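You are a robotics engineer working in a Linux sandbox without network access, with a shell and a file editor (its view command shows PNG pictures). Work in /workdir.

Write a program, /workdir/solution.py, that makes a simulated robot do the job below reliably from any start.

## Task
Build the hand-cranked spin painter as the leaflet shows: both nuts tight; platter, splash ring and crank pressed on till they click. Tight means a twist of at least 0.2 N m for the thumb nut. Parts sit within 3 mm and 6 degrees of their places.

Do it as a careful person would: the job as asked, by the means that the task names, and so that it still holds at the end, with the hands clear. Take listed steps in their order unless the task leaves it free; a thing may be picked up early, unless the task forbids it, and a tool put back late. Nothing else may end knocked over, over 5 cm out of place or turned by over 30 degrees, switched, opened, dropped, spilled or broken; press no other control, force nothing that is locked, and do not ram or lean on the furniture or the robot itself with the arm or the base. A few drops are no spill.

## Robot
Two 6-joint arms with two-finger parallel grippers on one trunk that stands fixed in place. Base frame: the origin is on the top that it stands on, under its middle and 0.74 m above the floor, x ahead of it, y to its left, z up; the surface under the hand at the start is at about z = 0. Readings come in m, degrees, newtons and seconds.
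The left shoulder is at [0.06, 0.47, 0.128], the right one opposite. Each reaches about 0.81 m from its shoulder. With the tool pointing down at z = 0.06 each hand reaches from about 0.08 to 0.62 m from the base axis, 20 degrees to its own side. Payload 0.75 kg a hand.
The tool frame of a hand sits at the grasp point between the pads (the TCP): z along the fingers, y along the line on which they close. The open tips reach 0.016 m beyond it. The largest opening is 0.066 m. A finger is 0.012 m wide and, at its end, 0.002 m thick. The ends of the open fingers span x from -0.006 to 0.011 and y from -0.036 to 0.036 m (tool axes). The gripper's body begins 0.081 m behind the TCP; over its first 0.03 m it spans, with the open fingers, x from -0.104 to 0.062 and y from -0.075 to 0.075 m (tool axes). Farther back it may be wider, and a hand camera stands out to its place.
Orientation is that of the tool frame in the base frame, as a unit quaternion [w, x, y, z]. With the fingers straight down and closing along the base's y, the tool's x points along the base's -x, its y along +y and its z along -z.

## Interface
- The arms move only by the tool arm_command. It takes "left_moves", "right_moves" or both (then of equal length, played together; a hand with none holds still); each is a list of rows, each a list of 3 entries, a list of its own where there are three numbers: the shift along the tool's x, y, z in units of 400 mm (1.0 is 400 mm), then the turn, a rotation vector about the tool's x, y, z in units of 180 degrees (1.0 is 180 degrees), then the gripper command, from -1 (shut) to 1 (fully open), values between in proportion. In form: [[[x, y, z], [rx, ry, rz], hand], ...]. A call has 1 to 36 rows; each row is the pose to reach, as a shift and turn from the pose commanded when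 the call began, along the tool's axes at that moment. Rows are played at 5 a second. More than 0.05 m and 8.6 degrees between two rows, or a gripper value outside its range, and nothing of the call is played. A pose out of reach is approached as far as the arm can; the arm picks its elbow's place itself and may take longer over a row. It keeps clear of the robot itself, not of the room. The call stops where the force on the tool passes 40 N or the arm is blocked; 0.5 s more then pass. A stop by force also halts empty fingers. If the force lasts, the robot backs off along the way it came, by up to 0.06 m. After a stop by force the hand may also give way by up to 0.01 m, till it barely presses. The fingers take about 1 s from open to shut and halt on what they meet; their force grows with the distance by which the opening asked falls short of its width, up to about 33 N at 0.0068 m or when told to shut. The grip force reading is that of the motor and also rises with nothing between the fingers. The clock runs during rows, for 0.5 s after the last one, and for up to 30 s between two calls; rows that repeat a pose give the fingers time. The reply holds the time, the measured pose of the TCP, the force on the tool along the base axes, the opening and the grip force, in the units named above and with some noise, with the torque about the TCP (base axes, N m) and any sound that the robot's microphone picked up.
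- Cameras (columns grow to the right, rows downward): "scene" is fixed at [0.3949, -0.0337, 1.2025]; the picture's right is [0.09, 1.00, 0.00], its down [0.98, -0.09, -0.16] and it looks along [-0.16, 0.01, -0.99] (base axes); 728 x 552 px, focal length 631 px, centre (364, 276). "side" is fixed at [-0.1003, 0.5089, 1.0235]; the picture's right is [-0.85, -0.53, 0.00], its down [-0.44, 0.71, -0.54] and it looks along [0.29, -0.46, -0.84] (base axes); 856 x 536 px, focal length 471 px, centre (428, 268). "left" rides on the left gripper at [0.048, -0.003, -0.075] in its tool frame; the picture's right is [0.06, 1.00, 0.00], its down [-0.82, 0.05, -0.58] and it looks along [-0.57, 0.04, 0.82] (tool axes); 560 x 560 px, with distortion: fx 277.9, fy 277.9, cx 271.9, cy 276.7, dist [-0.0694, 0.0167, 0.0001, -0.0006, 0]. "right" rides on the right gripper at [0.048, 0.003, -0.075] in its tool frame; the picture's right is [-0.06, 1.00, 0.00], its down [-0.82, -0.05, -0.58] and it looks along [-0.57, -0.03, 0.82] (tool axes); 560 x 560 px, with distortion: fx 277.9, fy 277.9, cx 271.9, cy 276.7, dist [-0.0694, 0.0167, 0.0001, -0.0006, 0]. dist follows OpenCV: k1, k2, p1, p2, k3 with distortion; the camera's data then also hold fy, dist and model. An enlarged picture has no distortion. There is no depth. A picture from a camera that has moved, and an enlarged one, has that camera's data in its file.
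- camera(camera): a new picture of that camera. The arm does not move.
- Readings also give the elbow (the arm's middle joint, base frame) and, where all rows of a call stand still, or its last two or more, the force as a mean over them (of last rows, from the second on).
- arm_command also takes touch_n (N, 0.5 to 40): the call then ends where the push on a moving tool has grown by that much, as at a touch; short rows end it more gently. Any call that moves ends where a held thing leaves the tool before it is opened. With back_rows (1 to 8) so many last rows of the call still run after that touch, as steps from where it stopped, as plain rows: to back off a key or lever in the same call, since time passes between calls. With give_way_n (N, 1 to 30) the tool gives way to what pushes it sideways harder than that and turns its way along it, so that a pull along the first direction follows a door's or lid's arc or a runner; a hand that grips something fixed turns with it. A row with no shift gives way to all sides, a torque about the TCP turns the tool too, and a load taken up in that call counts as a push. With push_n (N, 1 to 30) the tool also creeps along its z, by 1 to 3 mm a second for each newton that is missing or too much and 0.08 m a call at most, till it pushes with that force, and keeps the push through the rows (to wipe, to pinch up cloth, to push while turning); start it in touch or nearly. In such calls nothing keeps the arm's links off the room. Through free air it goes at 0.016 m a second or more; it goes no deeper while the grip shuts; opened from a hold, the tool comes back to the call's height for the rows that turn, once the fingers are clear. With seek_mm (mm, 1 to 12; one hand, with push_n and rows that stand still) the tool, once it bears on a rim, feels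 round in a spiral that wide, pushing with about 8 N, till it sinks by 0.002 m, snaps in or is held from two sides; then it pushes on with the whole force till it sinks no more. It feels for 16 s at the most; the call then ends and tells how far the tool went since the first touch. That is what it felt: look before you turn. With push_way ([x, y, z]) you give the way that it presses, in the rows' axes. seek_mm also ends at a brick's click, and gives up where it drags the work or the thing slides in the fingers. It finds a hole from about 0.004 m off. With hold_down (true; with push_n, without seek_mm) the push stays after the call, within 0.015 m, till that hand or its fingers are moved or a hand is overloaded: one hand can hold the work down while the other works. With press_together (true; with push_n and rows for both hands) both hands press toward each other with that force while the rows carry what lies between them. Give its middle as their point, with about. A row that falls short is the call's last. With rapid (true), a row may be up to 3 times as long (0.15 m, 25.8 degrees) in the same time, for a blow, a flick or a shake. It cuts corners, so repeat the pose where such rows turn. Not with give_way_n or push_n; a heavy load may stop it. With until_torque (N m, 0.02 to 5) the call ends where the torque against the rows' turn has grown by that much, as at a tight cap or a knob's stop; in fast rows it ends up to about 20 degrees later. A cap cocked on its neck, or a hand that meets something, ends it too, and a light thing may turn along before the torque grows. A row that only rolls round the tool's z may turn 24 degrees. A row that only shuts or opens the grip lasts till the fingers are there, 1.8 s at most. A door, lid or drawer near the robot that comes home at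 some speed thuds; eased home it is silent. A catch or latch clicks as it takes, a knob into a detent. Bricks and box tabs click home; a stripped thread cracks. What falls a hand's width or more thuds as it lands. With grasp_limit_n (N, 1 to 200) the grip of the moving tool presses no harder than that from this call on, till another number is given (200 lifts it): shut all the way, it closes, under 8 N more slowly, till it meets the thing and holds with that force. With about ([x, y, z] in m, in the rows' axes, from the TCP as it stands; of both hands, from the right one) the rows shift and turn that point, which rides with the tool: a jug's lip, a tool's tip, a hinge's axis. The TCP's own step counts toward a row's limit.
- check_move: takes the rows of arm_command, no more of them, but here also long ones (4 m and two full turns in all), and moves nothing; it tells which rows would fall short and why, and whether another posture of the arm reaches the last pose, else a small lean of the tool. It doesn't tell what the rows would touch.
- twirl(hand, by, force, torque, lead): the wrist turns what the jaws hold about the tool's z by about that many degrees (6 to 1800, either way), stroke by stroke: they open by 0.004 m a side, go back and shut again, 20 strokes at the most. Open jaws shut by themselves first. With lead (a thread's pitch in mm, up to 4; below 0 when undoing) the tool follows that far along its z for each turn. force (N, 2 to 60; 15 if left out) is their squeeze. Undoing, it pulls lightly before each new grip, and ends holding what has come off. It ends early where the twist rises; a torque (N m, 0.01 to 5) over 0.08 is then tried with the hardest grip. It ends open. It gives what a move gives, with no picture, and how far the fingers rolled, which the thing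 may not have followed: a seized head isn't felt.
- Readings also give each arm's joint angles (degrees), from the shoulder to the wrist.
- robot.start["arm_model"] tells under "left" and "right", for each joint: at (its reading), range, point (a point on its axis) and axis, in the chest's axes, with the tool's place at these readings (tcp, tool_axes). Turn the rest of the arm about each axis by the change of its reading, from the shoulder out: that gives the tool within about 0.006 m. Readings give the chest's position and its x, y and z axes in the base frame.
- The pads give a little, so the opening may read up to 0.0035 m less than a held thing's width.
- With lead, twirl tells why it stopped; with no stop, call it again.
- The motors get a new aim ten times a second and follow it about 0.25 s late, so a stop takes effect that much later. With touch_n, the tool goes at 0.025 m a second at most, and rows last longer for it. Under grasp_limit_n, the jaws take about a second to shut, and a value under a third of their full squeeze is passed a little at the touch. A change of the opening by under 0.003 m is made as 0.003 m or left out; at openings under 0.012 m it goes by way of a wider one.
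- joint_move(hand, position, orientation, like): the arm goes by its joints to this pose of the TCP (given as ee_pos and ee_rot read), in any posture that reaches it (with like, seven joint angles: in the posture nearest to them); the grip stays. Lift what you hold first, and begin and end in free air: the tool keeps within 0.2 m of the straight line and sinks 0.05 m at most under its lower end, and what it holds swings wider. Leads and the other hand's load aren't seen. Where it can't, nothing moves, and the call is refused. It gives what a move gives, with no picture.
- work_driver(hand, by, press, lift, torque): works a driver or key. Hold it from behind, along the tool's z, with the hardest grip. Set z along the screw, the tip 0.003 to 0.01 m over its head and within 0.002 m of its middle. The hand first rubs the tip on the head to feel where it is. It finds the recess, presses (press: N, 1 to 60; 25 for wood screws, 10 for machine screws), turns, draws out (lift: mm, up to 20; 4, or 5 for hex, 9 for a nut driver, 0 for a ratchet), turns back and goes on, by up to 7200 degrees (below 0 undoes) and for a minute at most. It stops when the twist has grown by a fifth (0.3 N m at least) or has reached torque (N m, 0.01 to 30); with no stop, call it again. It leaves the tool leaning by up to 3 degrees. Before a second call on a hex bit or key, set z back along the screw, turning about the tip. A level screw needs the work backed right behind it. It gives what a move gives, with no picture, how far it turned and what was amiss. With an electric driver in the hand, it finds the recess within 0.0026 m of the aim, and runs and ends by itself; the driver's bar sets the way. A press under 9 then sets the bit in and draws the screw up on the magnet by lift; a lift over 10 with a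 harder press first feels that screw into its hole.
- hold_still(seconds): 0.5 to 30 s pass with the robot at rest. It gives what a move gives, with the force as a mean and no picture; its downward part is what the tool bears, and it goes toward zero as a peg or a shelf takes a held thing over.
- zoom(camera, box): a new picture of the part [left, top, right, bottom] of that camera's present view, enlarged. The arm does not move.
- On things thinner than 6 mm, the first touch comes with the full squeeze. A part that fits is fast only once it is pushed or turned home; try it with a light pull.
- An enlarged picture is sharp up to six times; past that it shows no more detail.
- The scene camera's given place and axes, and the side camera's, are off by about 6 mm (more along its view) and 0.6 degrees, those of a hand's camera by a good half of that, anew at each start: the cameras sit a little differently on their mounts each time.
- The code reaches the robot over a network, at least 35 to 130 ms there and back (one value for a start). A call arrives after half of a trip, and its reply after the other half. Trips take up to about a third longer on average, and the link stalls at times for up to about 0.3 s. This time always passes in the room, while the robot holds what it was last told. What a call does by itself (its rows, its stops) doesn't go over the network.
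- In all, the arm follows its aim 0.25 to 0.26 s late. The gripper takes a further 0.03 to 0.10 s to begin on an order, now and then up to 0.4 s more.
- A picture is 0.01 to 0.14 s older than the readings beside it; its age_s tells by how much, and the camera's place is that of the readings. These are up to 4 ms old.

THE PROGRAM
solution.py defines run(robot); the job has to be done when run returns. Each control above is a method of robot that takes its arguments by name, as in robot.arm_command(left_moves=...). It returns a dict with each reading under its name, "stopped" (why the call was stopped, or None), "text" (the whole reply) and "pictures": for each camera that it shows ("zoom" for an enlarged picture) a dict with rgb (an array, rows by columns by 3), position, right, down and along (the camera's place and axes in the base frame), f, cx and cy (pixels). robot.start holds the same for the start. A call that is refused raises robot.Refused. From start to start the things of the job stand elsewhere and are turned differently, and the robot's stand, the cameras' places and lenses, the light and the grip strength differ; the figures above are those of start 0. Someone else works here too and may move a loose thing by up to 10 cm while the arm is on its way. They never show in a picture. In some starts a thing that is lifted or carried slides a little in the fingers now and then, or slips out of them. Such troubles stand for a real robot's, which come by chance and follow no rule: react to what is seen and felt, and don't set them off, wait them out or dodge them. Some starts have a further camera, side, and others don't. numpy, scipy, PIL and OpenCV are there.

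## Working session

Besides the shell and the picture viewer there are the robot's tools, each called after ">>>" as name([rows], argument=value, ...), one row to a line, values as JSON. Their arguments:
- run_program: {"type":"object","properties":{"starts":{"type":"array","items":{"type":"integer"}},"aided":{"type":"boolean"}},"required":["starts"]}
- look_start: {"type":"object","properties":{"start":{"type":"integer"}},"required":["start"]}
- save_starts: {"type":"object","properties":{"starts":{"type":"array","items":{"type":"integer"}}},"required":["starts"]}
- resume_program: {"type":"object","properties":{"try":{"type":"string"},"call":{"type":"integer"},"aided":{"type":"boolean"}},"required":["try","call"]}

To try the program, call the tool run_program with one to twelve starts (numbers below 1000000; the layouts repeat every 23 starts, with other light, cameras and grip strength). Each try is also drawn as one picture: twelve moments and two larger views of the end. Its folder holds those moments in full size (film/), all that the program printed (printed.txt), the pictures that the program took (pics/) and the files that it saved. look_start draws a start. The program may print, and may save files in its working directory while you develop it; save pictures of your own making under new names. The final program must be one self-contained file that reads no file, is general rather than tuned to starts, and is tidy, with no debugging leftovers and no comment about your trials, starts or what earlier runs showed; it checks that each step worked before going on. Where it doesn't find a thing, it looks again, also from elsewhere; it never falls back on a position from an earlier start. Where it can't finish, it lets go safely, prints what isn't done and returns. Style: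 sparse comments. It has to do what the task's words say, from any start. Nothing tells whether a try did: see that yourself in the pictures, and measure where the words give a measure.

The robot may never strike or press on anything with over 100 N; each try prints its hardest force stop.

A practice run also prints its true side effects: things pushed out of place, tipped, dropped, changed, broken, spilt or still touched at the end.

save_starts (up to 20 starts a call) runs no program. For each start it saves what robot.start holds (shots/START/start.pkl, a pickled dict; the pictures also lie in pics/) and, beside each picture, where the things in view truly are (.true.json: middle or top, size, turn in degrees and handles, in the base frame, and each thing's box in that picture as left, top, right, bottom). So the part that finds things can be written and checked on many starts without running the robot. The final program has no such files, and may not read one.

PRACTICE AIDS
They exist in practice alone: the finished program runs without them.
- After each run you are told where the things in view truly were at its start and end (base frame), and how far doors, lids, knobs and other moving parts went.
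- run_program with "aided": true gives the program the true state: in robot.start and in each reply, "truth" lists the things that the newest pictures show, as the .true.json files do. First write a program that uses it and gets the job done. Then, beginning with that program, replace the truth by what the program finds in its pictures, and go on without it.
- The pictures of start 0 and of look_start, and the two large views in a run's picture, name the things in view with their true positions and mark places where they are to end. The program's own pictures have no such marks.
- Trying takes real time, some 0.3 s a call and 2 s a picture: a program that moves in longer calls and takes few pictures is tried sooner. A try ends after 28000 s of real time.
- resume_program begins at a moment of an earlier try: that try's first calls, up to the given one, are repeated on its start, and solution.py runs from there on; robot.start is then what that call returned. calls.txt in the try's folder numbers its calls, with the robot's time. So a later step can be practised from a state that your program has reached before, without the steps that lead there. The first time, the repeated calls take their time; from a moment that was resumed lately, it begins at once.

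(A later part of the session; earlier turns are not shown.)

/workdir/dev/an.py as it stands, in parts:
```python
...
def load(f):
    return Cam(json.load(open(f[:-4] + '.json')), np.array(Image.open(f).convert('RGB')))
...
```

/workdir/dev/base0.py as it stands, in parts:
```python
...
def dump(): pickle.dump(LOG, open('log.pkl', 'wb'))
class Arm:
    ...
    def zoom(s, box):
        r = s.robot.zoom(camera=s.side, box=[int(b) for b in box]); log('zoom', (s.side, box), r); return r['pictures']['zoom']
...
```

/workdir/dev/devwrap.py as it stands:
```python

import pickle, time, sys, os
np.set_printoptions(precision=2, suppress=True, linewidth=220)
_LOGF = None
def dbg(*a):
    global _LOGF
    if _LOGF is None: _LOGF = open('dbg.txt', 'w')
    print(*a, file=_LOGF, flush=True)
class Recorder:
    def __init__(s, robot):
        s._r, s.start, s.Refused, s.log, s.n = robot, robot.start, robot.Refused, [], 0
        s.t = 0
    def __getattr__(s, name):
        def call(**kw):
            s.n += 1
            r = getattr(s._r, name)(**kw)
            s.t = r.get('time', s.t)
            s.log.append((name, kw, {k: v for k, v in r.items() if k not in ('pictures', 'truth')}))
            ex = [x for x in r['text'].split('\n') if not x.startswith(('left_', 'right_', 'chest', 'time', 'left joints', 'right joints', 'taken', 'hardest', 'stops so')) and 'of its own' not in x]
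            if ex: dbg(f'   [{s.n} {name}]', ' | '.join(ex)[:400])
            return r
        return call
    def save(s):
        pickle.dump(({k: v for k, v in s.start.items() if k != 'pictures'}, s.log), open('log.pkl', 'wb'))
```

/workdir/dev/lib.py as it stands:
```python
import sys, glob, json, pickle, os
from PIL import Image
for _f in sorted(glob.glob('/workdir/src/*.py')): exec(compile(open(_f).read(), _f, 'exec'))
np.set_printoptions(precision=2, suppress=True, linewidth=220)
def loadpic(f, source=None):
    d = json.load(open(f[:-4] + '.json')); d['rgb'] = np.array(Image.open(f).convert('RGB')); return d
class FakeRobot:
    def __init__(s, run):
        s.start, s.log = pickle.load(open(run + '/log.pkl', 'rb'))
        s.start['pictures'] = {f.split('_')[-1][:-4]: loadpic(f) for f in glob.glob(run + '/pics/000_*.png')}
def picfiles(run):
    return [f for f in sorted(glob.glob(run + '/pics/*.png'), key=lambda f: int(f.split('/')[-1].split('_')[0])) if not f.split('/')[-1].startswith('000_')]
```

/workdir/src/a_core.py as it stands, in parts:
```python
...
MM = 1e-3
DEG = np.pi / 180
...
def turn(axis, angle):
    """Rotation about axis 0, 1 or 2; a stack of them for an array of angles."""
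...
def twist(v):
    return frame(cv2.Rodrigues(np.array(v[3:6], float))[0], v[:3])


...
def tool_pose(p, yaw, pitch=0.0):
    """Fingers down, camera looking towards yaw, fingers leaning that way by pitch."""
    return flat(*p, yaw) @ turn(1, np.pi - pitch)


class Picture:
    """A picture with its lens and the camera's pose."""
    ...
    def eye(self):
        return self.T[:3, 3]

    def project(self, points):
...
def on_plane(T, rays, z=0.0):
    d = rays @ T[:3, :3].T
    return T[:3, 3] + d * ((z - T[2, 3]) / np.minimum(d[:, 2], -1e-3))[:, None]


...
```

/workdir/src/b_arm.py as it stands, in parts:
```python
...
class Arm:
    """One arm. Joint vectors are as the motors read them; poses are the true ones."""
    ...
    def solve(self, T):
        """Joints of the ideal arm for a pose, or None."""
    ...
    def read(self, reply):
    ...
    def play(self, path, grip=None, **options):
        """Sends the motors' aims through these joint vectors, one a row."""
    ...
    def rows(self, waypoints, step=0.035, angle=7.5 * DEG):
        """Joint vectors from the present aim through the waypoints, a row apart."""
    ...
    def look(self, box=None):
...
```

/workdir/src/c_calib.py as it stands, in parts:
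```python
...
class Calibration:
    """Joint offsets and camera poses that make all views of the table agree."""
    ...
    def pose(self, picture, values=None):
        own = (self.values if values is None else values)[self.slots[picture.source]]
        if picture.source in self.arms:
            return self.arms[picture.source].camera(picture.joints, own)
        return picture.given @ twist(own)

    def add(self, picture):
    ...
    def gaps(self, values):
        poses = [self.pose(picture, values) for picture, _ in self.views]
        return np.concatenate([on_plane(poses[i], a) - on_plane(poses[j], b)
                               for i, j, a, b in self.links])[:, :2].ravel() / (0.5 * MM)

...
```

```bash
cd /workdir/dev; cat > t3.py <<'EOF'
from lib import *
for run in sys.argv[1:]:
    rb = FakeRobot(run); arms = {s: Arm(rb, s) for s in ('left', 'right')}
    last = None; fs = iter(picfiles(run)); Q = []
    for i, (name, kw, r) in enumerate(rb.log):
        if name == 'arm_command': last = r
        if name in ('camera', 'zoom'): f = next(fs)
        if name == 'camera' and kw['camera'] in arms:
            a = arms[kw['camera']]; a.read(last); Q.append((Picture(loadpic(f), a.side).given, a.q.copy()))
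    views, links, values, mounts = pickle.load(open(run + '/cal.pkl', 'rb'))
    for mode in ('given', 'read'):
        cal = Calibration(arms, ['scene', 'side']); cal.links = links
        for src, given, joints in views:
            p = Picture.__new__(Picture); p.source, p.given, p.joints = src, given, joints
            if mode == 'read' and src in arms: p.joints = [q for g, q in Q if np.allclose(g, given)][0]
            cal.views.append((p, None))
        cal.solve(); r = cal.gaps(cal.values)
        print(run[-6:], mode, 'median gap mm %.3f' % (np.median(np.abs(r)) * .5), *[np.r_[a.error[:6] / DEG, a.error[6:9] / MM, a.error[9:] / DEG] for a in arms.values()])
        # free pose per view: floor of the residual
    P = [cal.pose(p) for p, _ in cal.views]; n = len(P)
    def g(x):
        T = [twist(np.r_[x[6*k:6*k+3], 0, 0, 0]) @ P[k] @ twist(np.r_[0, 0, 0, x[6*k+3:6*k+6]]) for k in range(n)]
        return np.concatenate([on_plane(T[i], a) - on_plane(T[j], b) for i, j, a, b in links])[:, :2].ravel() / (0.3 * MM)
    sp = np.tile([MM] * 3 + [.2 * DEG] * 3, n); x = np.zeros(6 * n)
    for it in range(4):
        r = g(x * sp); J = np.array([g((x + d) * sp) - r for d in 1e-4 * np.eye(len(x))]) / 1e-4; w = J / (1 + r ** 2)
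        x -= np.linalg.solve(w @ J.T + np.eye(len(x)), w @ r + x)
    print('  free: %.3f' % (np.median(np.abs(g(x * sp))) * .3))
    if run.endswith('1'):
        for k in range(n): print('   ', cal.views[k][0].source, x[6*k:6*k+3], x[6*k+3:6*k+6] * .2, sum(len(l[2]) for l in links if k in l[:2]))
EOF
python3 t3.py ../runs/006_start* | cut -c1-230
```

```text
start0 given median gap mm 0.169 [ 0.94 -1.27  1.51 -0.21  3.58  2.13  1.32  1.71 -1.54 -0.14 -0.1   0.04  0.47 -0.44  0.21] [ 0.43 -0.39 -0.05  2.49 -0.77 -1.84  0.29  0.23  0.42 -0.29 -0.21 -0.03  0.16  0.29 -0.01]
start0 read median gap mm 0.196 [ 0.98 -0.91  1.25 -0.15  3.67  2.2   0.64  1.75 -2.29 -0.07 -0.09  0.04  0.35 -0.38  0.15] [ 0.29 -0.36  0.01  2.55 -0.7  -1.92 -0.28 -0.09  1.11 -0.33 -0.27 -0.03  0.13  0.09  0.04]
  free: 0.113
start1 given median gap mm 0.195 [-0.72  0.6  -0.63  3.    1.37  2.11  4.66  0.85 -8.8   0.01 -0.48  0.04 -0.11  0.08  0.05] [ 0.64  0.89 -0.65 -1.44 -0.2  -4.13  2.08  0.05  3.17  0.36  0.26 -0.07 -0.4   0.22 -0.38]
start1 read median gap mm 0.203 [-0.67  0.53 -0.73  2.93  1.23  2.06  5.12  1.71 -9.2   0.07 -0.55  0.04 -0.07  0.34 -0.12] [ 0.72  0.9  -0.35 -1.48 -0.03 -4.09  2.17  0.65  3.7   0.27  0.09 -0.07 -0.41 -0.2  -0.3 ]
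  free: 0.107
    scene [ 0.39 -0.51 -0.11] [-0.04 -0.03  0.02] 215
    side [-0.22  0.09 -0.05] [-0.01 -0.    0.01] 38
    scene [ 0.13 -0.07 -0.46] [-0.02 -0.01  0.03] 181
    scene [-0.01 -0.06  0.4 ] [-0.02 -0.01  0.  ] 167
    scene [ 0.08 -0.57 -0.16] [-0.03 -0.03  0.02] 154
    scene [-0.01 -0.17 -0.16] [-0.02 -0.02 -0.01] 163
    left [ 0.13  0.06 -0.2 ] [ 0.1  -0.02 -0.03] 65
    left [-0.3   0.05  0.38] [ 0.08  0.   -0.03] 128
    left [-0.24 -0.18 -0.22] [ 0.02 -0.11 -0.07] 197
    left [-0.09  0.31 -0.57] [ 0.01 -0.    0.03] 46
    left [-0.45 -0.8  -0.6 ] [-0.04  0.12  0.13] 127
    left [-0.2  -0.24 -0.06] [ 0.12 -0.05  0.05] 115
    left [-0.99 -0.21  0.24] [-0.02  0.13  0.06] 242
    left [-1.06 -0.08  0.13] [-0.15  0.   -0.01] 72
    right [-0.27  0.53 -0.32] [0.08 0.   0.03] 201
    right [-0.04 -0.49 -0.48] [-0.26 -0.05  0.02] 188
    right [ 0.33 -0.74  0.76] [-0.3  -0.13 -0.12] 225
    right [0.04 0.64 1.04] [ 0.02 -0.07  0.21] 76
    right [0.68 0.99 0.3 ] [ 0.26 -0.04  0.01] 208
    right [ 0.5   1.01 -0.71] [0.08 0.27 0.21] 118
    right [1.02 0.34 0.36] [0.14 0.17 0.1 ] 270
    right [ 0.59  0.1  -0.03] [ 0.24 -0.16 -0.01] 198
start2 given median gap mm 0.166 [ 1.07 -0.23  0.25 -2.31 -0.4   1.67 -0.14 -0.86  1.57  0.05 -0.08  0.03 -0.02  0.05 -0.05] [ 1.1  -0.08  0.36 -2.4  -2.12 -2.82  0.47 -0.77  7.86 -0.03 -0.27 -0.05  0.06 -0.05  0.12]
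start2 read median gap mm 0.189 [ 1.09 -0.59  0.58 -2.29 -0.4   1.67 -0.65 -0.43  2.03 -0.05 -0.06  0.03  0.08 -0.14  0.12] [ 1.13  0.21 -0.   -2.41 -2.06 -2.87 -0.41 -0.79  7.48 -0.09 -0.12 -0.05  0.    0.07 -0.15]
  free: 0.122
start7 given median gap mm 0.240 [-0.14 -0.36 -0.43 -0.25  0.52 -3.66 -0.22  1.33  2.36  0.19 -0.01 -0.07  0.16  0.21 -0.07] [-1.35 -0.81 -0.05  3.38  1.26 -0.85  0.76 -1.3  -1.31 -0.43 -0.22 -0.01  0.22  0.24 -0.14]
start7 read median gap mm 0.252 [-0.1  -0.15 -0.83 -0.27  0.43 -3.54  0.18  1.58  2.2   0.1   0.01 -0.06  0.09  0.57 -0.18] [-1.26 -0.95 -0.03  3.29  1.38 -0.71  0.65 -0.71 -0.61 -0.45 -0.17 -0.01  0.26  0.21 -0.05]
  free: 0.107
```

```bash
cd /workdir; cat > dev/e5.py <<'EOF'
def run(robot):
    robot = Recorder(robot); t0 = time.time()
    arms = {s: Arm(robot, s) for s in ('left', 'right')}
    cal = Calibration(arms, ['scene'])
    def park(arm):
        s = np.sign(arm.shoulder[1])
        arm.play(arm.rows([arm.joints(tool_pose((0.36, s * 0.45, 0.24), 0))]))
    for arm in arms.values(): park(arm)
    P = Picture(robot.start['pictures']['scene'], 'scene')
    for x, y in [(0.1, -0.2), (0.1, 0.1), (0.3, -0.25), (0.1, 0.25)]:
        uv = P.project(np.array([x, y, 0])); h = P.size / 6
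        uv = np.clip(uv, h, P.size - h)
        cal.add(Picture(robot.zoom(camera='scene', box=[int(v) for v in (*(uv - h), *(uv + h))])['pictures']['zoom'], 'scene'))
    arm = arms['right']; rng = np.random.default_rng(0); Q = []
    arm.play(arm.rows([arm.joints(tool_pose((0.3, -0.3, 0.15), 0))]))
    while len(Q) < 60:
        x, y, z = rng.uniform([0.15, -0.35, 0.125], [0.33, 0.12, 0.17])
        yaw = rng.uniform(-60, 200)
        if y > -0.15 and x > 0.2 and yaw < 100: continue
        q = arm.joints(tool_pose((x, y, z), yaw * DEG, rng.uniform(-25, 15) * DEG) @ turn(0, rng.uniform(-20, 20) * DEG))
        if q is None or q[1] < -8 * DEG or q[2] < 35 * DEG: continue
        prev = arm.aim.copy()
        arm.play(arm.rows([q]) + [q, q, q]); p = arm.look(); n = len(cal.views); cal.add(p)
        if len(cal.views) > n: Q.append((n, arm.q.copy(), q, prev))
    pickle.dump(([(p.source, p.given, p.joints) for p, _ in cal.views], cal.links, Q, arm.mount), open('cal.pkl', 'wb'))
    robot.save()
EOF
cat src/a_core.py src/b_arm.py src/c_calib.py dev/devwrap.py dev/e5.py > solution.py
```

```text
(no output)
```

>>> run_program(starts=[1,4])

```text
start 1: the program ran to its end; ended at 279 s after 127 calls; force stops 0; side effects: none; picture: runs/007_start1/film.png
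truly, at the start (base frame, m): spinner base middle [0.304, 0.041, 0.038], turned -91.0 degrees; axle collar middle [0.163, -0.239, 0.004], turned 23.0 degrees; axle collar middle [0.256, -0.245, 0.004], turned -104.0 degrees; axle collar middle [0.105, -0.321, 0.004], turned 96.0 degrees; large gear middle [0.373, -0.226, 0.026], turned -90.0 degrees; medium gear middle [0.446, -0.415, 0.013], turned 97.0 degrees; small gear middle [0.221, -0.163, 0.03], turned 21.0 degrees; bridge plate middle [0.411, 0.012, 0.02], turned -89.0 degrees; long spacer middle [0.126, -0.062, 0.018], turned 134.0 degrees; washer middle [0.492, 0.01, 0.014], turned -86.0 degrees; long spacer middle [0.28, -0.475, 0.018], turned 134.0 degrees; washer middle [0.496, -0.041, 0.014], turned -86.0 degrees; splash tub middle [0.272, 0.311, 0.028], turned -90.0 degrees; small blank canvas middle [0.142, 0.104, 0.009], turned 60.0 degrees; thumb nut middle [0.48, 0.084, 0.007], turned -100.0 degrees; thumb nut middle [0.162, 0.036, 0.007], turned -52.0 degrees
truly, at the end (base frame, m): spinner base middle [0.304, 0.041, 0.038], turned -91.0 degrees; axle collar middle [0.163, -0.239, 0.004], turned 23.0 degrees; axle collar middle [0.256, -0.245, 0.004], turned -104.0 degrees; axle collar middle [0.105, -0.321, 0.004], turned 96.0 degrees; large gear middle [0.373, -0.226, 0.026], turned -90.0 degrees; medium gear middle [0.446, -0.415, 0.013], turned 97.0 degrees; small gear middle [0.221, -0.163, 0.03], turned 21.0 degrees; bridge plate middle [0.411, 0.012, 0.02], turned -89.0 degrees; long spacer middle [0.126, -0.062, 0.018], turned 134.0 degrees; washer middle [0.492, 0.01, 0.014], turned -86.0 degrees; long spacer middle [0.28, -0.475, 0.018], turned 134.0 degrees; washer middle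 [0.496, -0.041, 0.014], turned -86.0 degrees; splash tub middle [0.272, 0.311, 0.028], turned -90.0 degrees; small blank canvas middle [0.142, 0.104, 0.009], turned 60.0 degrees; thumb nut middle [0.48, 0.084, 0.007], turned -100.0 degrees; thumb nut middle [0.162, 0.036, 0.007], turned -52.0 degrees

start 4: the program ran to its end; ended at 275 s after 127 calls; force stops 0; side effects: none; picture: runs/007_start4/film.png
truly, at the start (base frame, m): spinner base middle [0.274, 0.019, 0.038], turned -88.0 degrees; axle collar middle [0.198, -0.331, 0.004], turned -39.0 degrees; axle collar middle [0.176, -0.177, 0.004], turned -29.0 degrees; axle collar middle [0.133, -0.172, 0.004], turned 82.0 degrees; large gear middle [0.306, -0.239, 0.026], turned -79.0 degrees; medium gear middle [0.35, -0.475, 0.013], turned -99.0 degrees; small gear middle [0.103, -0.002, 0.03], turned -9.0 degrees; bridge plate middle [0.418, 0.014, 0.02], turned -89.0 degrees; long spacer middle [0.66, -0.281, 0.018], turned 45.0 degrees; washer middle [0.489, -0.027, 0.014], turned -97.0 degrees; long spacer middle [0.093, -0.119, 0.018], turned -71.0 degrees; washer middle [0.483, -0.079, 0.014], turned -97.0 degrees; splash tub middle [0.288, 0.306, 0.028], turned -83.0 degrees; small blank canvas middle [0.459, 0.42, 0.009], turned -21.0 degrees; thumb nut middle [0.549, 0.271, 0.007], turned 31.0 degrees; thumb nut middle [0.128, 0.058, 0.007], turned -80.0 degrees
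truly, at the end (base frame, m): spinner base middle [0.274, 0.019, 0.038], turned -88.0 degrees; axle collar middle [0.198, -0.331, 0.004], turned -39.0 degrees; axle collar middle [0.176, -0.177, 0.004], turned -29.0 degrees; axle collar middle [0.133, -0.172, 0.004], turned 82.0 degrees; large gear middle [0.306, -0.239, 0.026], turned -79.0 degrees; medium gear middle [0.35, -0.475, 0.013], turned -99.0 degrees; small gear middle [0.103, -0.002, 0.03], turned -9.0 degrees; bridge plate middle [0.418, 0.014, 0.02], turned -89.0 degrees; long spacer middle [0.66, -0.281, 0.018], turned 45.0 degrees; washer middle [0.489, -0.027, 0.014], turned -97.0 degrees; long spacer middle [0.093, -0.119, 0.018], turned -71.0 degrees; washer middle [0.483, -0.079, 0.014], turned -97.0 degrees; splash tub middle [0.288, 0.306, 0.028], turned -83.0 degrees; small blank canvas middle [0.459, 0.42, 0.009], turned -21.0 degrees; thumb nut middle [0.549, 0.271, 0.007], turned 31.0 degrees; thumb nut middle [0.128, 0.058, 0.007], turned -80.0 degrees
```

```bash
cd /workdir; ls; ls dev src runs; wc -l src/*.py dev/*.py; cat src/a_core.py
```

```text
dev
pics
runs
shots
solution.py
src
start0
v
dev:
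an.py
ba.py
base0.py
devwrap.py
e1.py
e2.py
e3.py
e4.py
e5.py
fitk.py
kin0.py
lib.py
mont.py
stiff.py
t1.py
t2.py
t3.py

runs:
002_start0
003_start0
004_start0
005_start0
005_start23
006_start0
006_start1
006_start2
006_start7
007_start1
007_start4

src:
a_core.py
b_arm.py
c_calib.py
  135 src/a_core.py
  120 src/b_arm.py
   97 src/c_calib.py
   28 dev/an.py
   68 dev/ba.py
   43 dev/base0.py
   24 dev/devwrap.py
   23 dev/e1.py
   18 dev/e2.py
   18 dev/e3.py
   33 dev/e4.py
   26 dev/e5.py
   30 dev/fitk.py
   25 dev/kin0.py
   12 dev/lib.py
   13 dev/mont.py
   20 dev/stiff.py
   14 dev/t1.py
   14 dev/t2.py
   30 dev/t3.py
  791 total
"""Builds the spin painter in the order of its leaflet.

The arms and cameras are first calibrated on the table's texture. Each part is
then found by fitting its shape to pictures, measured again in the hand, fitted,
and checked before the next one is fetched. Units: metres and radians.
"""
import itertools

import cv2
import numpy as np
from scipy.spatial.transform import Rotation

MM = 1e-3
DEG = np.pi / 180
UP = np.array([0.0, 0.0, 1.0])


class Failed(Exception):
    """A step did not work."""


# ---------------------------------------------------------------- geometry

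def shift(x=0.0, y=0.0, z=0.0):
    T = np.eye(4)
    T[:3, 3] = x, y, z
    return T


def turn(axis, angle):
    """Rotation about axis 0, 1 or 2; a stack of them for an array of angles."""
    T = np.zeros(np.shape(angle) + (4, 4))
    i, j = (axis + 1) % 3, (axis + 2) % 3
    T[..., 3, 3] = T[..., axis, axis] = 1
    T[..., i, i] = T[..., j, j] = np.cos(angle)
    T[..., j, i] = np.sin(angle)
    T[..., i, j] = -np.sin(angle)
    return T


def frame(R, p):
    T = np.eye(4)
    T[:3, :3], T[:3, 3] = R, p
    return T


def twist(v):
    return frame(cv2.Rodrigues(np.array(v[3:6], float))[0], v[:3])


def rotvec(T):
    return Rotation.from_matrix(T[:3, :3]).as_rotvec()


def inv(T):
    return frame(T[:3, :3].T, -T[:3, :3].T @ T[:3, 3])


def apply(T, points):
    return np.asarray(points) @ T[:3, :3].T + T[:3, 3]


def flat(x, y, z=0.0, yaw=0.0):
    return shift(x, y, z) @ turn(2, yaw)


def yaw_of(T):
    return np.arctan2(T[1, 0], T[0, 0])


def wrap(angle, period=2 * np.pi):
    return (angle + period / 2) % period - period / 2


def norm(v):
    return np.linalg.norm(v, axis=-1)


def unit(v):
    return v / np.maximum(norm(v), 1e-12)[..., None]


def tool_pose(p, yaw, pitch=0.0):
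    """Fingers down, camera looking towards yaw, fingers leaning that way by pitch."""
    return flat(*p, yaw) @ turn(1, np.pi - pitch)


class Picture:
    """A picture with its lens and the camera's pose."""

    def __init__(self, data, source):
        self.source, self.rgb = source, data["rgb"]
        self.f, self.centre = data["f"], np.array([data["cx"], data["cy"]]) - 0.5
        self.dist = np.array(data.get("dist", np.zeros(5)), float)
        self.size = np.array(self.rgb.shape[1::-1])
        axes = np.array([data["right"], data["down"], data["along"]]).T
        self.given = frame(Rotation.from_matrix(axes).as_matrix(), data["position"])
        self.T, self.joints, self.opening = self.given, None, None

    @property
    def eye(self):
        return self.T[:3, 3]

    def project(self, points):
        Y = (points - self.eye) @ self.T[:3, :3]
        x, y = np.moveaxis(Y[..., :2] / np.maximum(Y[..., 2:], 1e-3), -1, 0)
        k1, k2, p1, p2 = self.dist[:4]
        r = np.minimum(x * x + y * y, 3)
        g = 1 + k1 * r + k2 * r * r
        return self.centre + self.f * np.stack([x * g + 2 * p1 * x * y + p2 * (r + 2 * x * x),
                                                y * g + 2 * p2 * x * y + p1 * (r + 2 * y * y)], -1)

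    def rays(self, uv):
        """Directions, in the camera's frame, of these pixels."""
        n = (np.reshape(uv, (-1, 1, 2)) - self.centre) / self.f
        n = cv2.undistortPointsIter(n, np.eye(3), self.dist, None, None, (3, 20, 1e-9))
        return np.c_[n[:, 0], np.ones(len(n))]

    def ground(self, uv, z=0.0):
        return on_plane(self.T, self.rays(uv), z)

    def inside(self, uv, margin=3):
        return np.all((uv > margin) & (uv < self.size - 1 - margin), -1)


def on_plane(T, rays, z=0.0):
    d = rays @ T[:3, :3].T
    return T[:3, 3] + d * ((z - T[2, 3]) / np.minimum(d[:, 2], -1e-3))[:, None]


def sample(image, uv):
    grid = np.reshape(uv, (len(uv), -1, 2)).astype(np.float32)
    out = cv2.remap(image, grid, None, cv2.INTER_LINEAR, borderMode=cv2.BORDER_REPLICATE)
    return out.reshape(np.shape(uv)[:-1] + image.shape[2:])
```

```bash
cd /workdir; cat src/b_arm.py src/c_calib.py
```

```text
# ---------------------------------------------------------------- arms

class Arm:
    """One arm. Joint vectors are as the motors read them; poses are the true ones."""

    UPPER, FORE, HAND = np.array([0.0595, 0.0, 0.3]), 0.3, 0.1997
    OPEN = 0.066
    LOW = np.array([-170, -95, 8, -170, 15, -168]) * DEG
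    HIGH = np.array([170, 66, 170, 170, 120, 168]) * DEG

    def __init__(self, robot, side):
        self.robot, self.side = robot, side
        model = robot.start["arm_model"][side]
        self.shoulder = np.round(np.add(model["point"][1], robot.start["chest position"]), 3)
        s = np.sign(model["axis"][0][2])
        self.signs = np.array([s, 1, 1, s, 1, s])
        self.error = np.zeros(15)
        self.read(robot.start)
        self.aim, self.grip = self.q.copy(), 1.0
        self.mount = inv(self.chain(self.q)[-1]) @ Picture(robot.start["pictures"][side], side).given

    def chain(self, q):
        """Frames of shoulder, elbow, wrist and tool."""
        q = np.asarray(q)
        shoulder = shift(*self.shoulder) @ turn(2, q[..., 0]) @ turn(1, q[..., 1])
        elbow = shoulder @ shift(*self.UPPER) @ turn(1, q[..., 2])
        wrist = elbow @ shift(z=self.FORE) @ turn(2, q[..., 3]) @ turn(1, q[..., 4])
        return shoulder, elbow, wrist, wrist @ turn(2, q[..., 5]) @ shift(z=self.HAND)

    def solve(self, T):
        """Joints of the ideal arm for a pose, or None."""
        w = T[:3, 3] - self.HAND * T[:3, 2] - self.shoulder
        a, d = norm(self.UPPER), norm(w)
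        if not 0.05 < d < a + self.FORE:
            return None
        bend = np.arctan2(self.UPPER[0], self.UPPER[2])
        q1 = np.arctan2(w[1], w[0])
        q2 = np.arccos(w[2] / d) - np.arccos((a * a + d * d - self.FORE ** 2) / (2 * a * d)) - bend
        q3 = np.arccos((d * d - a * a - self.FORE ** 2) / (2 * a * self.FORE)) + bend
        R = (turn(2, q1) @ turn(1, q2 + q3)).T @ T
        return np.array([q1, q2, q3, np.arctan2(R[1, 2], R[0, 2]),
                         np.arccos(np.clip(R[2, 2], -1, 1)), np.arctan2(R[2, 1], -R[2, 0])])

    def bias(self, q, error=None):
        """What the joints truly stand at beyond their readings: offsets and sag."""
        e = self.error if error is None else error
        q = np.asarray(q)
        hand = np.sin(q[..., 1] + q[..., 2] + q[..., 4])
        fore = np.sin(q[..., 1] + q[..., 2]) + hand / 3
        upper = 1.5 * np.sin(q[..., 1] + 0.2) + fore
        zero = 0 * hand
        return e[:6] + np.stack([zero, e[12] * upper, e[13] * fore, zero, e[14] * hand, zero], -1)

    def tool(self, q=None, error=None):
        q = self.q if q is None else q
        return self.chain(q + self.bias(q, error))[-1]

    def camera(self, q=None, error=None):
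        e = self.error if error is None else error
        return self.tool(q, e) @ twist(e[6:12]) @ self.mount

    def joints(self, T):
        """Readings at which the tool truly has this pose, or None."""
        q = self.solve(T)
        if q is None:
            return None
        q = q - self.bias(q - self.error[:6])
        return q if np.all((q > self.LOW) & (q < self.HIGH)) else None

    def read(self, reply):
        self.reply = reply
        w, x, y, z = reply[self.side + "_ee_rot"]
        T = frame(Rotation.from_quat([x, y, z, w]).as_matrix(), reply[self.side + "_ee_pos"])
        q = np.delete(reply[self.side + "_joint angles"], 2) * self.signs * DEG
        F = self.chain(q + np.r_[np.zeros((1, 6)), 1e-5 * np.eye(6)])[-1]
        J = (F[1:, :3, 3] - F[0, :3, 3]).T / 1e-5
        # The place is read more finely than the angles, so it corrects them.
        self.q = q + J.T @ np.linalg.solve(J @ J.T + 0.01 * np.eye(3), T[:3, 3] - F[0, :3, 3])
        self.width = reply[self.side + "_grip_width"]
        self.force = np.array(reply.get(self.side + "_mean force", reply[self.side + "_force"]))
        return reply

    def play(self, path, grip=None, **options):
        """Sends the motors' aims through these joint vectors, one a row."""
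        grips = np.broadcast_to(self.grip if grip is None else grip, len(path))
        for k in range(0, len(path), 36):
            back = inv(self.chain(self.aim)[-1])
            rows = [[(D[:3, 3] / 0.4).tolist(), (rotvec(D) / np.pi).tolist(), float(g)]
                    for D, g in zip(back @ self.chain(path[k:k + 36])[-1], grips[k:k + 36])]
            reply = self.read(self.robot.arm_command(**{self.side + "_moves": rows}, **options))
            self.aim, self.grip = np.array(path[k:k + 36][-1]), rows[-1][2]
            if reply["stopped"]:
                self.aim = self.q.copy()
                break
        return reply

    def rows(self, waypoints, step=0.035, angle=7.5 * DEG):
        """Joint vectors from the present aim through the waypoints, a row apart."""
        path, last = [], self.aim
        for q in waypoints:
            F = self.chain(np.linspace(last, q, 9))[-1]
            metres = 8 * norm(np.diff(F[:, :3, 3], axis=0)).max()
            turned = 8 * max(norm(rotvec(inv(a) @ b)) for a, b in zip(F, F[1:]))
            n = int(np.ceil(max(metres / step, turned / angle, 1e-6)))
            path += list(np.linspace(last, q, n + 1)[1:])
            last = q
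        return path

    def look(self, box=None):
        if box is None:
            data = self.robot.camera(camera=self.side)["pictures"][self.side]
        else:
            data = self.robot.zoom(camera=self.side, box=[int(b) for b in box])["pictures"]["zoom"]
        picture = Picture(data, self.side)
        picture.joints = self.solve(picture.given @ inv(self.mount))
        picture.opening = self.width
        picture.T = self.camera(picture.joints)
        return picture


# ---------------------------------------------------------------- calibration

def landmarks(picture):
    """Marks on the table top, found in a view straightened onto it."""
    cell = 0.7 * MM
    reach = 1.6 * picture.eye[2] if picture.joints is not None else 3.0
    border = picture.ground(np.array(list(itertools.product((0, 0.5, 1), repeat=2))) * picture.size)
    low = np.maximum(np.maximum(border.min(0), picture.eye - reach)[:2], (-0.15, -0.7))
    high = np.minimum(np.minimum(border.max(0), picture.eye + reach)[:2], (0.7, 0.7))
    if np.any(high - low < 0.03):
        return None
    grid = np.stack(np.meshgrid(*map(np.arange, low, high, (cell, cell)), [0.0], indexing="ij"), -1)[:, :, 0]
    uv = picture.project(grid)
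    image = cv2.GaussianBlur(sample(picture.rgb, uv), (0, 0), 1.0).astype(np.float32) + 8
    usable = picture.inside(uv) & (image.max(2) > 75) & (norm((grid - picture.eye)[..., :2]) < reach)
    if usable.sum() < 1000:
        return None
    hue = np.diff(np.log(image), axis=2)
    grey = np.clip(250 * norm((hue - np.median(hue[usable], 0)) * (1.5, 1)), 0, 255).astype(np.uint8)
    mask = cv2.erode(usable.astype(np.uint8), np.ones((11, 11)))
    keys, looks = cv2.SIFT_create(700, contrastThreshold=0.015, enable_precise_upscale=True).detectAndCompute(grey, mask)
    if len(keys) < 10:
        return None
    places = low + cell * np.array([k.pt[::-1] for k in keys])
    return places, looks, picture.rays(picture.project(np.c_[places, np.zeros(len(places))]))


def shared_marks(a, b):
    pairs = np.array([(m.queryIdx, m.trainIdx) for m, n in cv2.BFMatcher().knnMatch(a[1], b[1], k=2)
                      if m.distance < 0.8 * n.distance], int).reshape(-1, 2)
    pairs = pairs[norm(a[0][pairs[:, 0]] - b[0][pairs[:, 1]]) < 0.08]
    if len(pairs) < 10:
        return None
    H, good = cv2.findHomography(a[0][pairs[:, 0]] / MM, b[0][pairs[:, 1]] / MM, cv2.RANSAC, 0.8)
    if H is None or good.sum() < 10:
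        return None
    pairs = pairs[good.ravel() > 0]
    pairs = pairs[::1 + len(pairs) // 40]
    return a[2][pairs[:, 0]], b[2][pairs[:, 1]]


class Calibration:
    """Joint offsets and camera poses that make all views of the table agree."""

    ARM = np.r_[[3 * DEG] * 6, [3 * MM] * 3, [0.4 * DEG] * 3, [0.2 * DEG] * 3]
    FIXED = np.r_[[6 * MM] * 3, [0.6 * DEG] * 3]

    def __init__(self, arms, fixed):
        self.arms = arms
        self.spread = np.concatenate([self.ARM] * len(arms) + [self.FIXED] * len(fixed))
        ends = np.cumsum([0] + [len(self.ARM)] * len(arms) + [len(self.FIXED)] * len(fixed))
        self.slots = dict(zip([*arms, *fixed], map(slice, ends, ends[1:])))
        self.values = np.zeros(len(self.spread))
        self.views, self.links = [], []

    def pose(self, picture, values=None):
        own = (self.values if values is None else values)[self.slots[picture.source]]
        if picture.source in self.arms:
            return self.arms[picture.source].camera(picture.joints, own)
        return picture.given @ twist(own)

    def add(self, picture):
        marks = landmarks(picture)
        if marks is None:
            return
        for k, (other, theirs) in enumerate(self.views):
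            if picture.source in self.arms or other.source != picture.source:
                shared = shared_marks(marks, theirs)
                if shared:
                    self.links.append((len(self.views), k, *shared))
        self.views.append((picture, marks))

    def gaps(self, values):
        poses = [self.pose(picture, values) for picture, _ in self.views]
        return np.concatenate([on_plane(poses[i], a) - on_plane(poses[j], b)
                               for i, j, a, b in self.links])[:, :2].ravel() / (0.5 * MM)

    def solve(self):
        """Returns, for each arm, how many of its views agree with another one."""
        if not self.links:
            return dict.fromkeys(self.arms, 0)
        x = self.values / self.spread
        for scale in (40, 20, 10, 5, 2.5, 1.5, 1, 1, 1):
            r = self.gaps(x * self.spread)
            J = np.array([self.gaps((x + d) * self.spread) - r for d in 1e-4 * np.eye(len(x))]) / 1e-4
            weighted = J / (1 + (r / scale) ** 2)
            x -= np.linalg.solve(weighted @ J.T + np.eye(len(x)), weighted @ r + x)
        self.values = x * self.spread
        for side, arm in self.arms.items():
            arm.error = self.values[self.slots[side]]
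        for picture, _ in self.views:
            picture.T = self.pose(picture)
        pieces = np.split(np.abs(self.gaps(self.values)), np.cumsum([2 * len(a) for _, _, a, _ in self.links]))
        agreed = {k for link, r in zip(self.links, pieces) if np.median(r) < 1.5 for k in link[:2]}
        return {side: sum(self.views[k][0].source == side for k in agreed) for side in self.arms}
```

```bash
cd /workdir; cat dev/devwrap.py dev/e5.py dev/lib.py dev/t3.py dev/mont.py; cat dev/e4.py
```

```text
import pickle, time, sys, os
np.set_printoptions(precision=2, suppress=True, linewidth=220)
_LOGF = None
def dbg(*a):
    global _LOGF
    if _LOGF is None: _LOGF = open('dbg.txt', 'w')
    print(*a, file=_LOGF, flush=True)
class Recorder:
    def __init__(s, robot):
        s._r, s.start, s.Refused, s.log, s.n = robot, robot.start, robot.Refused, [], 0
        s.t = 0
    def __getattr__(s, name):
        def call(**kw):
            s.n += 1
            r = getattr(s._r, name)(**kw)
            s.t = r.get('time', s.t)
            s.log.append((name, kw, {k: v for k, v in r.items() if k not in ('pictures', 'truth')}))
            ex = [x for x in r['text'].split('\n') if not x.startswith(('left_', 'right_', 'chest', 'time', 'left joints', 'right joints', 'taken', 'hardest', 'stops so')) and 'of its own' not in x]
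            if ex: dbg(f'   [{s.n} {name}]', ' | '.join(ex)[:400])
            return r
        return call
    def save(s):
        pickle.dump(({k: v for k, v in s.start.items() if k != 'pictures'}, s.log), open('log.pkl', 'wb'))
def run(robot):
    robot = Recorder(robot); t0 = time.time()
    arms = {s: Arm(robot, s) for s in ('left', 'right')}
    cal = Calibration(arms, ['scene'])
    def park(arm):
        s = np.sign(arm.shoulder[1])
        arm.play(arm.rows([arm.joints(tool_pose((0.36, s * 0.45, 0.24), 0))]))
    for arm in arms.values(): park(arm)
    P = Picture(robot.start['pictures']['scene'], 'scene')
    for x, y in [(0.1, -0.2), (0.1, 0.1), (0.3, -0.25), (0.1, 0.25)]:
        uv = P.project(np.array([x, y, 0])); h = P.size / 6
        uv = np.clip(uv, h, P.size - h)
        cal.add(Picture(robot.zoom(camera='scene', box=[int(v) for v in (*(uv - h), *(uv + h))])['pictures']['zoom'], 'scene'))
    arm = arms['right']; rng = np.random.default_rng(0); Q = []
    arm.play(arm.rows([arm.joints(tool_pose((0.3, -0.3, 0.15), 0))]))
    while len(Q) < 60:
        x, y, z = rng.uniform([0.15, -0.35, 0.125], [0.33, 0.12, 0.17])
        yaw = rng.uniform(-60, 200)
        if y > -0.15 and x > 0.2 and yaw < 100: continue
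        q = arm.joints(tool_pose((x, y, z), yaw * DEG, rng.uniform(-25, 15) * DEG) @ turn(0, rng.uniform(-20, 20) * DEG))
        if q is None or q[1] < -8 * DEG or q[2] < 35 * DEG: continue
        prev = arm.aim.copy()
        arm.play(arm.rows([q]) + [q, q, q]); p = arm.look(); n = len(cal.views); cal.add(p)
        if len(cal.views) > n: Q.append((n, arm.q.copy(), q, prev))
    pickle.dump(([(p.source, p.given, p.joints) for p, _ in cal.views], cal.links, Q, arm.mount), open('cal.pkl', 'wb'))
    robot.save()
import sys, glob, json, pickle, os
from PIL import Image
for _f in sorted(glob.glob('/workdir/src/*.py')): exec(compile(open(_f).read(), _f, 'exec'))
np.set_printoptions(precision=2, suppress=True, linewidth=220)
def loadpic(f, source=None):
    d = json.load(open(f[:-4] + '.json')); d['rgb'] = np.array(Image.open(f).convert('RGB')); return d
class FakeRobot:
    def __init__(s, run):
        s.start, s.log = pickle.load(open(run + '/log.pkl', 'rb'))
        s.start['pictures'] = {f.split('_')[-1][:-4]: loadpic(f) for f in glob.glob(run + '/pics/000_*.png')}
def picfiles(run):
    return [f for f in sorted(glob.glob(run + '/pics/*.png'), key=lambda f: int(f.split('/')[-1].split('_')[0])) if not f.split('/')[-1].startswith('000_')]
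from lib import *
for run in sys.argv[1:]:
    rb = FakeRobot(run); arms = {s: Arm(rb, s) for s in ('left', 'right')}
    last = None; fs = iter(picfiles(run)); Q = []
    for i, (name, kw, r) in enumerate(rb.log):
        if name == 'arm_command': last = r
        if name in ('camera', 'zoom'): f = next(fs)
        if name == 'camera' and kw['camera'] in arms:
            a = arms[kw['camera']]; a.read(last); Q.append((Picture(loadpic(f), a.side).given, a.q.copy()))
    views, links, values, mounts = pickle.load(open(run + '/cal.pkl', 'rb'))
    for mode in ('given', 'read'):
        cal = Calibration(arms, ['scene', 'side']); cal.links = links
        for src, given, joints in views:
            p = Picture.__new__(Picture); p.source, p.given, p.joints = src, given, joints
            if mode == 'read' and src in arms: p.joints = [q for g, q in Q if np.allclose(g, given)][0]
            cal.views.append((p, None))
        cal.solve(); r = cal.gaps(cal.values)
        print(run[-6:], mode, 'median gap mm %.3f' % (np.median(np.abs(r)) * .5), *[np.r_[a.error[:6] / DEG, a.error[6:9] / MM, a.error[9:] / DEG] for a in arms.values()])
        # free pose per view: floor of the residual
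    P = [cal.pose(p) for p, _ in cal.views]; n = len(P)
    def g(x):
        T = [twist(np.r_[x[6*k:6*k+3], 0, 0, 0]) @ P[k] @ twist(np.r_[0, 0, 0, x[6*k+3:6*k+6]]) for k in range(n)]
        return np.concatenate([on_plane(T[i], a) - on_plane(T[j], b) for i, j, a, b in links])[:, :2].ravel() / (0.3 * MM)
    sp = np.tile([MM] * 3 + [.2 * DEG] * 3, n); x = np.zeros(6 * n)
    for it in range(4):
        r = g(x * sp); J = np.array([g((x + d) * sp) - r for d in 1e-4 * np.eye(len(x))]) / 1e-4; w = J / (1 + r ** 2)
        x -= np.linalg.solve(w @ J.T + np.eye(len(x)), w @ r + x)
    print('  free: %.3f' % (np.median(np.abs(g(x * sp))) * .3))
    if run.endswith('1'):
        for k in range(n): print('   ', cal.views[k][0].source, x[6*k:6*k+3], x[6*k+3:6*k+6] * .2, sum(len(l[2]) for l in links if k in l[:2]))
import sys
from PIL import Image, ImageDraw
def mont(files, out, cols=3, size=None, rot=0):
    ims=[Image.open(f).convert('RGB').rotate(rot) if isinstance(f,str) else Image.fromarray(f).rotate(rot) for f in files]
    if size: ims=[im.resize((size,int(size*im.height/im.width)),Image.LANCZOS) for im in ims]
    w=max(i.width for i in ims); h=max(i.height for i in ims)
    W=Image.new('RGB',(w*cols,h*((len(ims)+cols-1)//cols)))
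    for k,im in enumerate(ims):
        if isinstance(files[k],str): ImageDraw.Draw(im).text((3,3),files[k].split('/')[-1],fill=(255,255,0))
        W.paste(im,((k%cols)*w,(k//cols)*h))
    W.save(out)
if __name__=='__main__':
    mont(sys.argv[5:],sys.argv[1],int(sys.argv[2]),int(sys.argv[3]) or None,int(sys.argv[4]))
VIEWS = [(0.30, 0.30, 0.15, 30, 0, 0), (0.30, 0.28, 0.13, 120, -10, 0), (0.19, 0.17, 0.14, 150, 0, 15), (0.15, 0.06, 0.14, 60, 20, 0),
         (0.17, 0.0, 0.13, 0, -10, -12), (0.28, 0.02, 0.14, 100, 0, 0), (0.22, 0.12, 0.2, 40, -20, 0), (0.32, 0.25, 0.14, -50, 5, 10)]
def run(robot):
    robot = Recorder(robot); t0 = time.time()
    arms = {s: Arm(robot, s) for s in ('left', 'right')}
    fixed = [c for c in ('scene', 'side') if c in robot.start['pictures']]
    cal = Calibration(arms, fixed)
    def park(arm):
        s = np.sign(arm.shoulder[1])
        arm.play(arm.rows([arm.joints(tool_pose((0.36, s * 0.45, 0.24), 0))]))
    for arm in arms.values(): park(arm)
    for c in fixed:
        cal.add(Picture(robot.camera(camera=c)['pictures'][c], c))
    P = Picture(robot.start['pictures']['scene'], 'scene')
    for x, y in [(0.1, -0.2), (0.1, 0.2), (0.38, -0.25), (0.38, 0.25)]:
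        uv = P.project(np.array([x, y, 0])); h = P.size / 6
        uv = np.clip(uv, h, P.size - h)
        cal.add(Picture(robot.zoom(camera='scene', box=[int(v) for v in (*(uv - h), *(uv + h))])['pictures']['zoom'], 'scene'))
    for arm in arms.values():
        s = np.sign(arm.shoulder[1])
        for x, y, z, yaw, pitch, roll in VIEWS:
            q = arm.joints(tool_pose((x, s * y, z), -s * yaw * DEG, pitch * DEG) @ turn(0, s * roll * DEG))
            arm.play(arm.rows([q]) + [q, q]); dbg(q / DEG, (arm.q - q) / DEG)
            t1 = time.time(); p = arm.look(); t2 = time.time(); cal.add(p); dbg('  pic', t2 - t1, time.time() - t2, (p.joints - arm.q) / DEG)
        park(arm)
    t1 = time.time(); dbg(cal.solve(), time.time() - t1, time.time() - t0)
    v = cal.values / cal.spread
    for k, sl in cal.slots.items():
        e = cal.values[sl]
        dbg(k, *((e[:6] / DEG, e[6:9] / MM, e[9:12] / DEG, e[12:] / DEG) if k in arms else (e[:3] / MM, e[3:] / DEG)))
    r = cal.gaps(cal.values); dbg('median gap mm', np.median(np.abs(r)) * .5, 'links', len(cal.links))
    pickle.dump(([(p.source, p.given, p.joints) for p, _ in cal.views], cal.links, cal.values, {s: a.mount for s, a in arms.items()}), open('cal.pkl', 'wb'))
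    robot.save()
```

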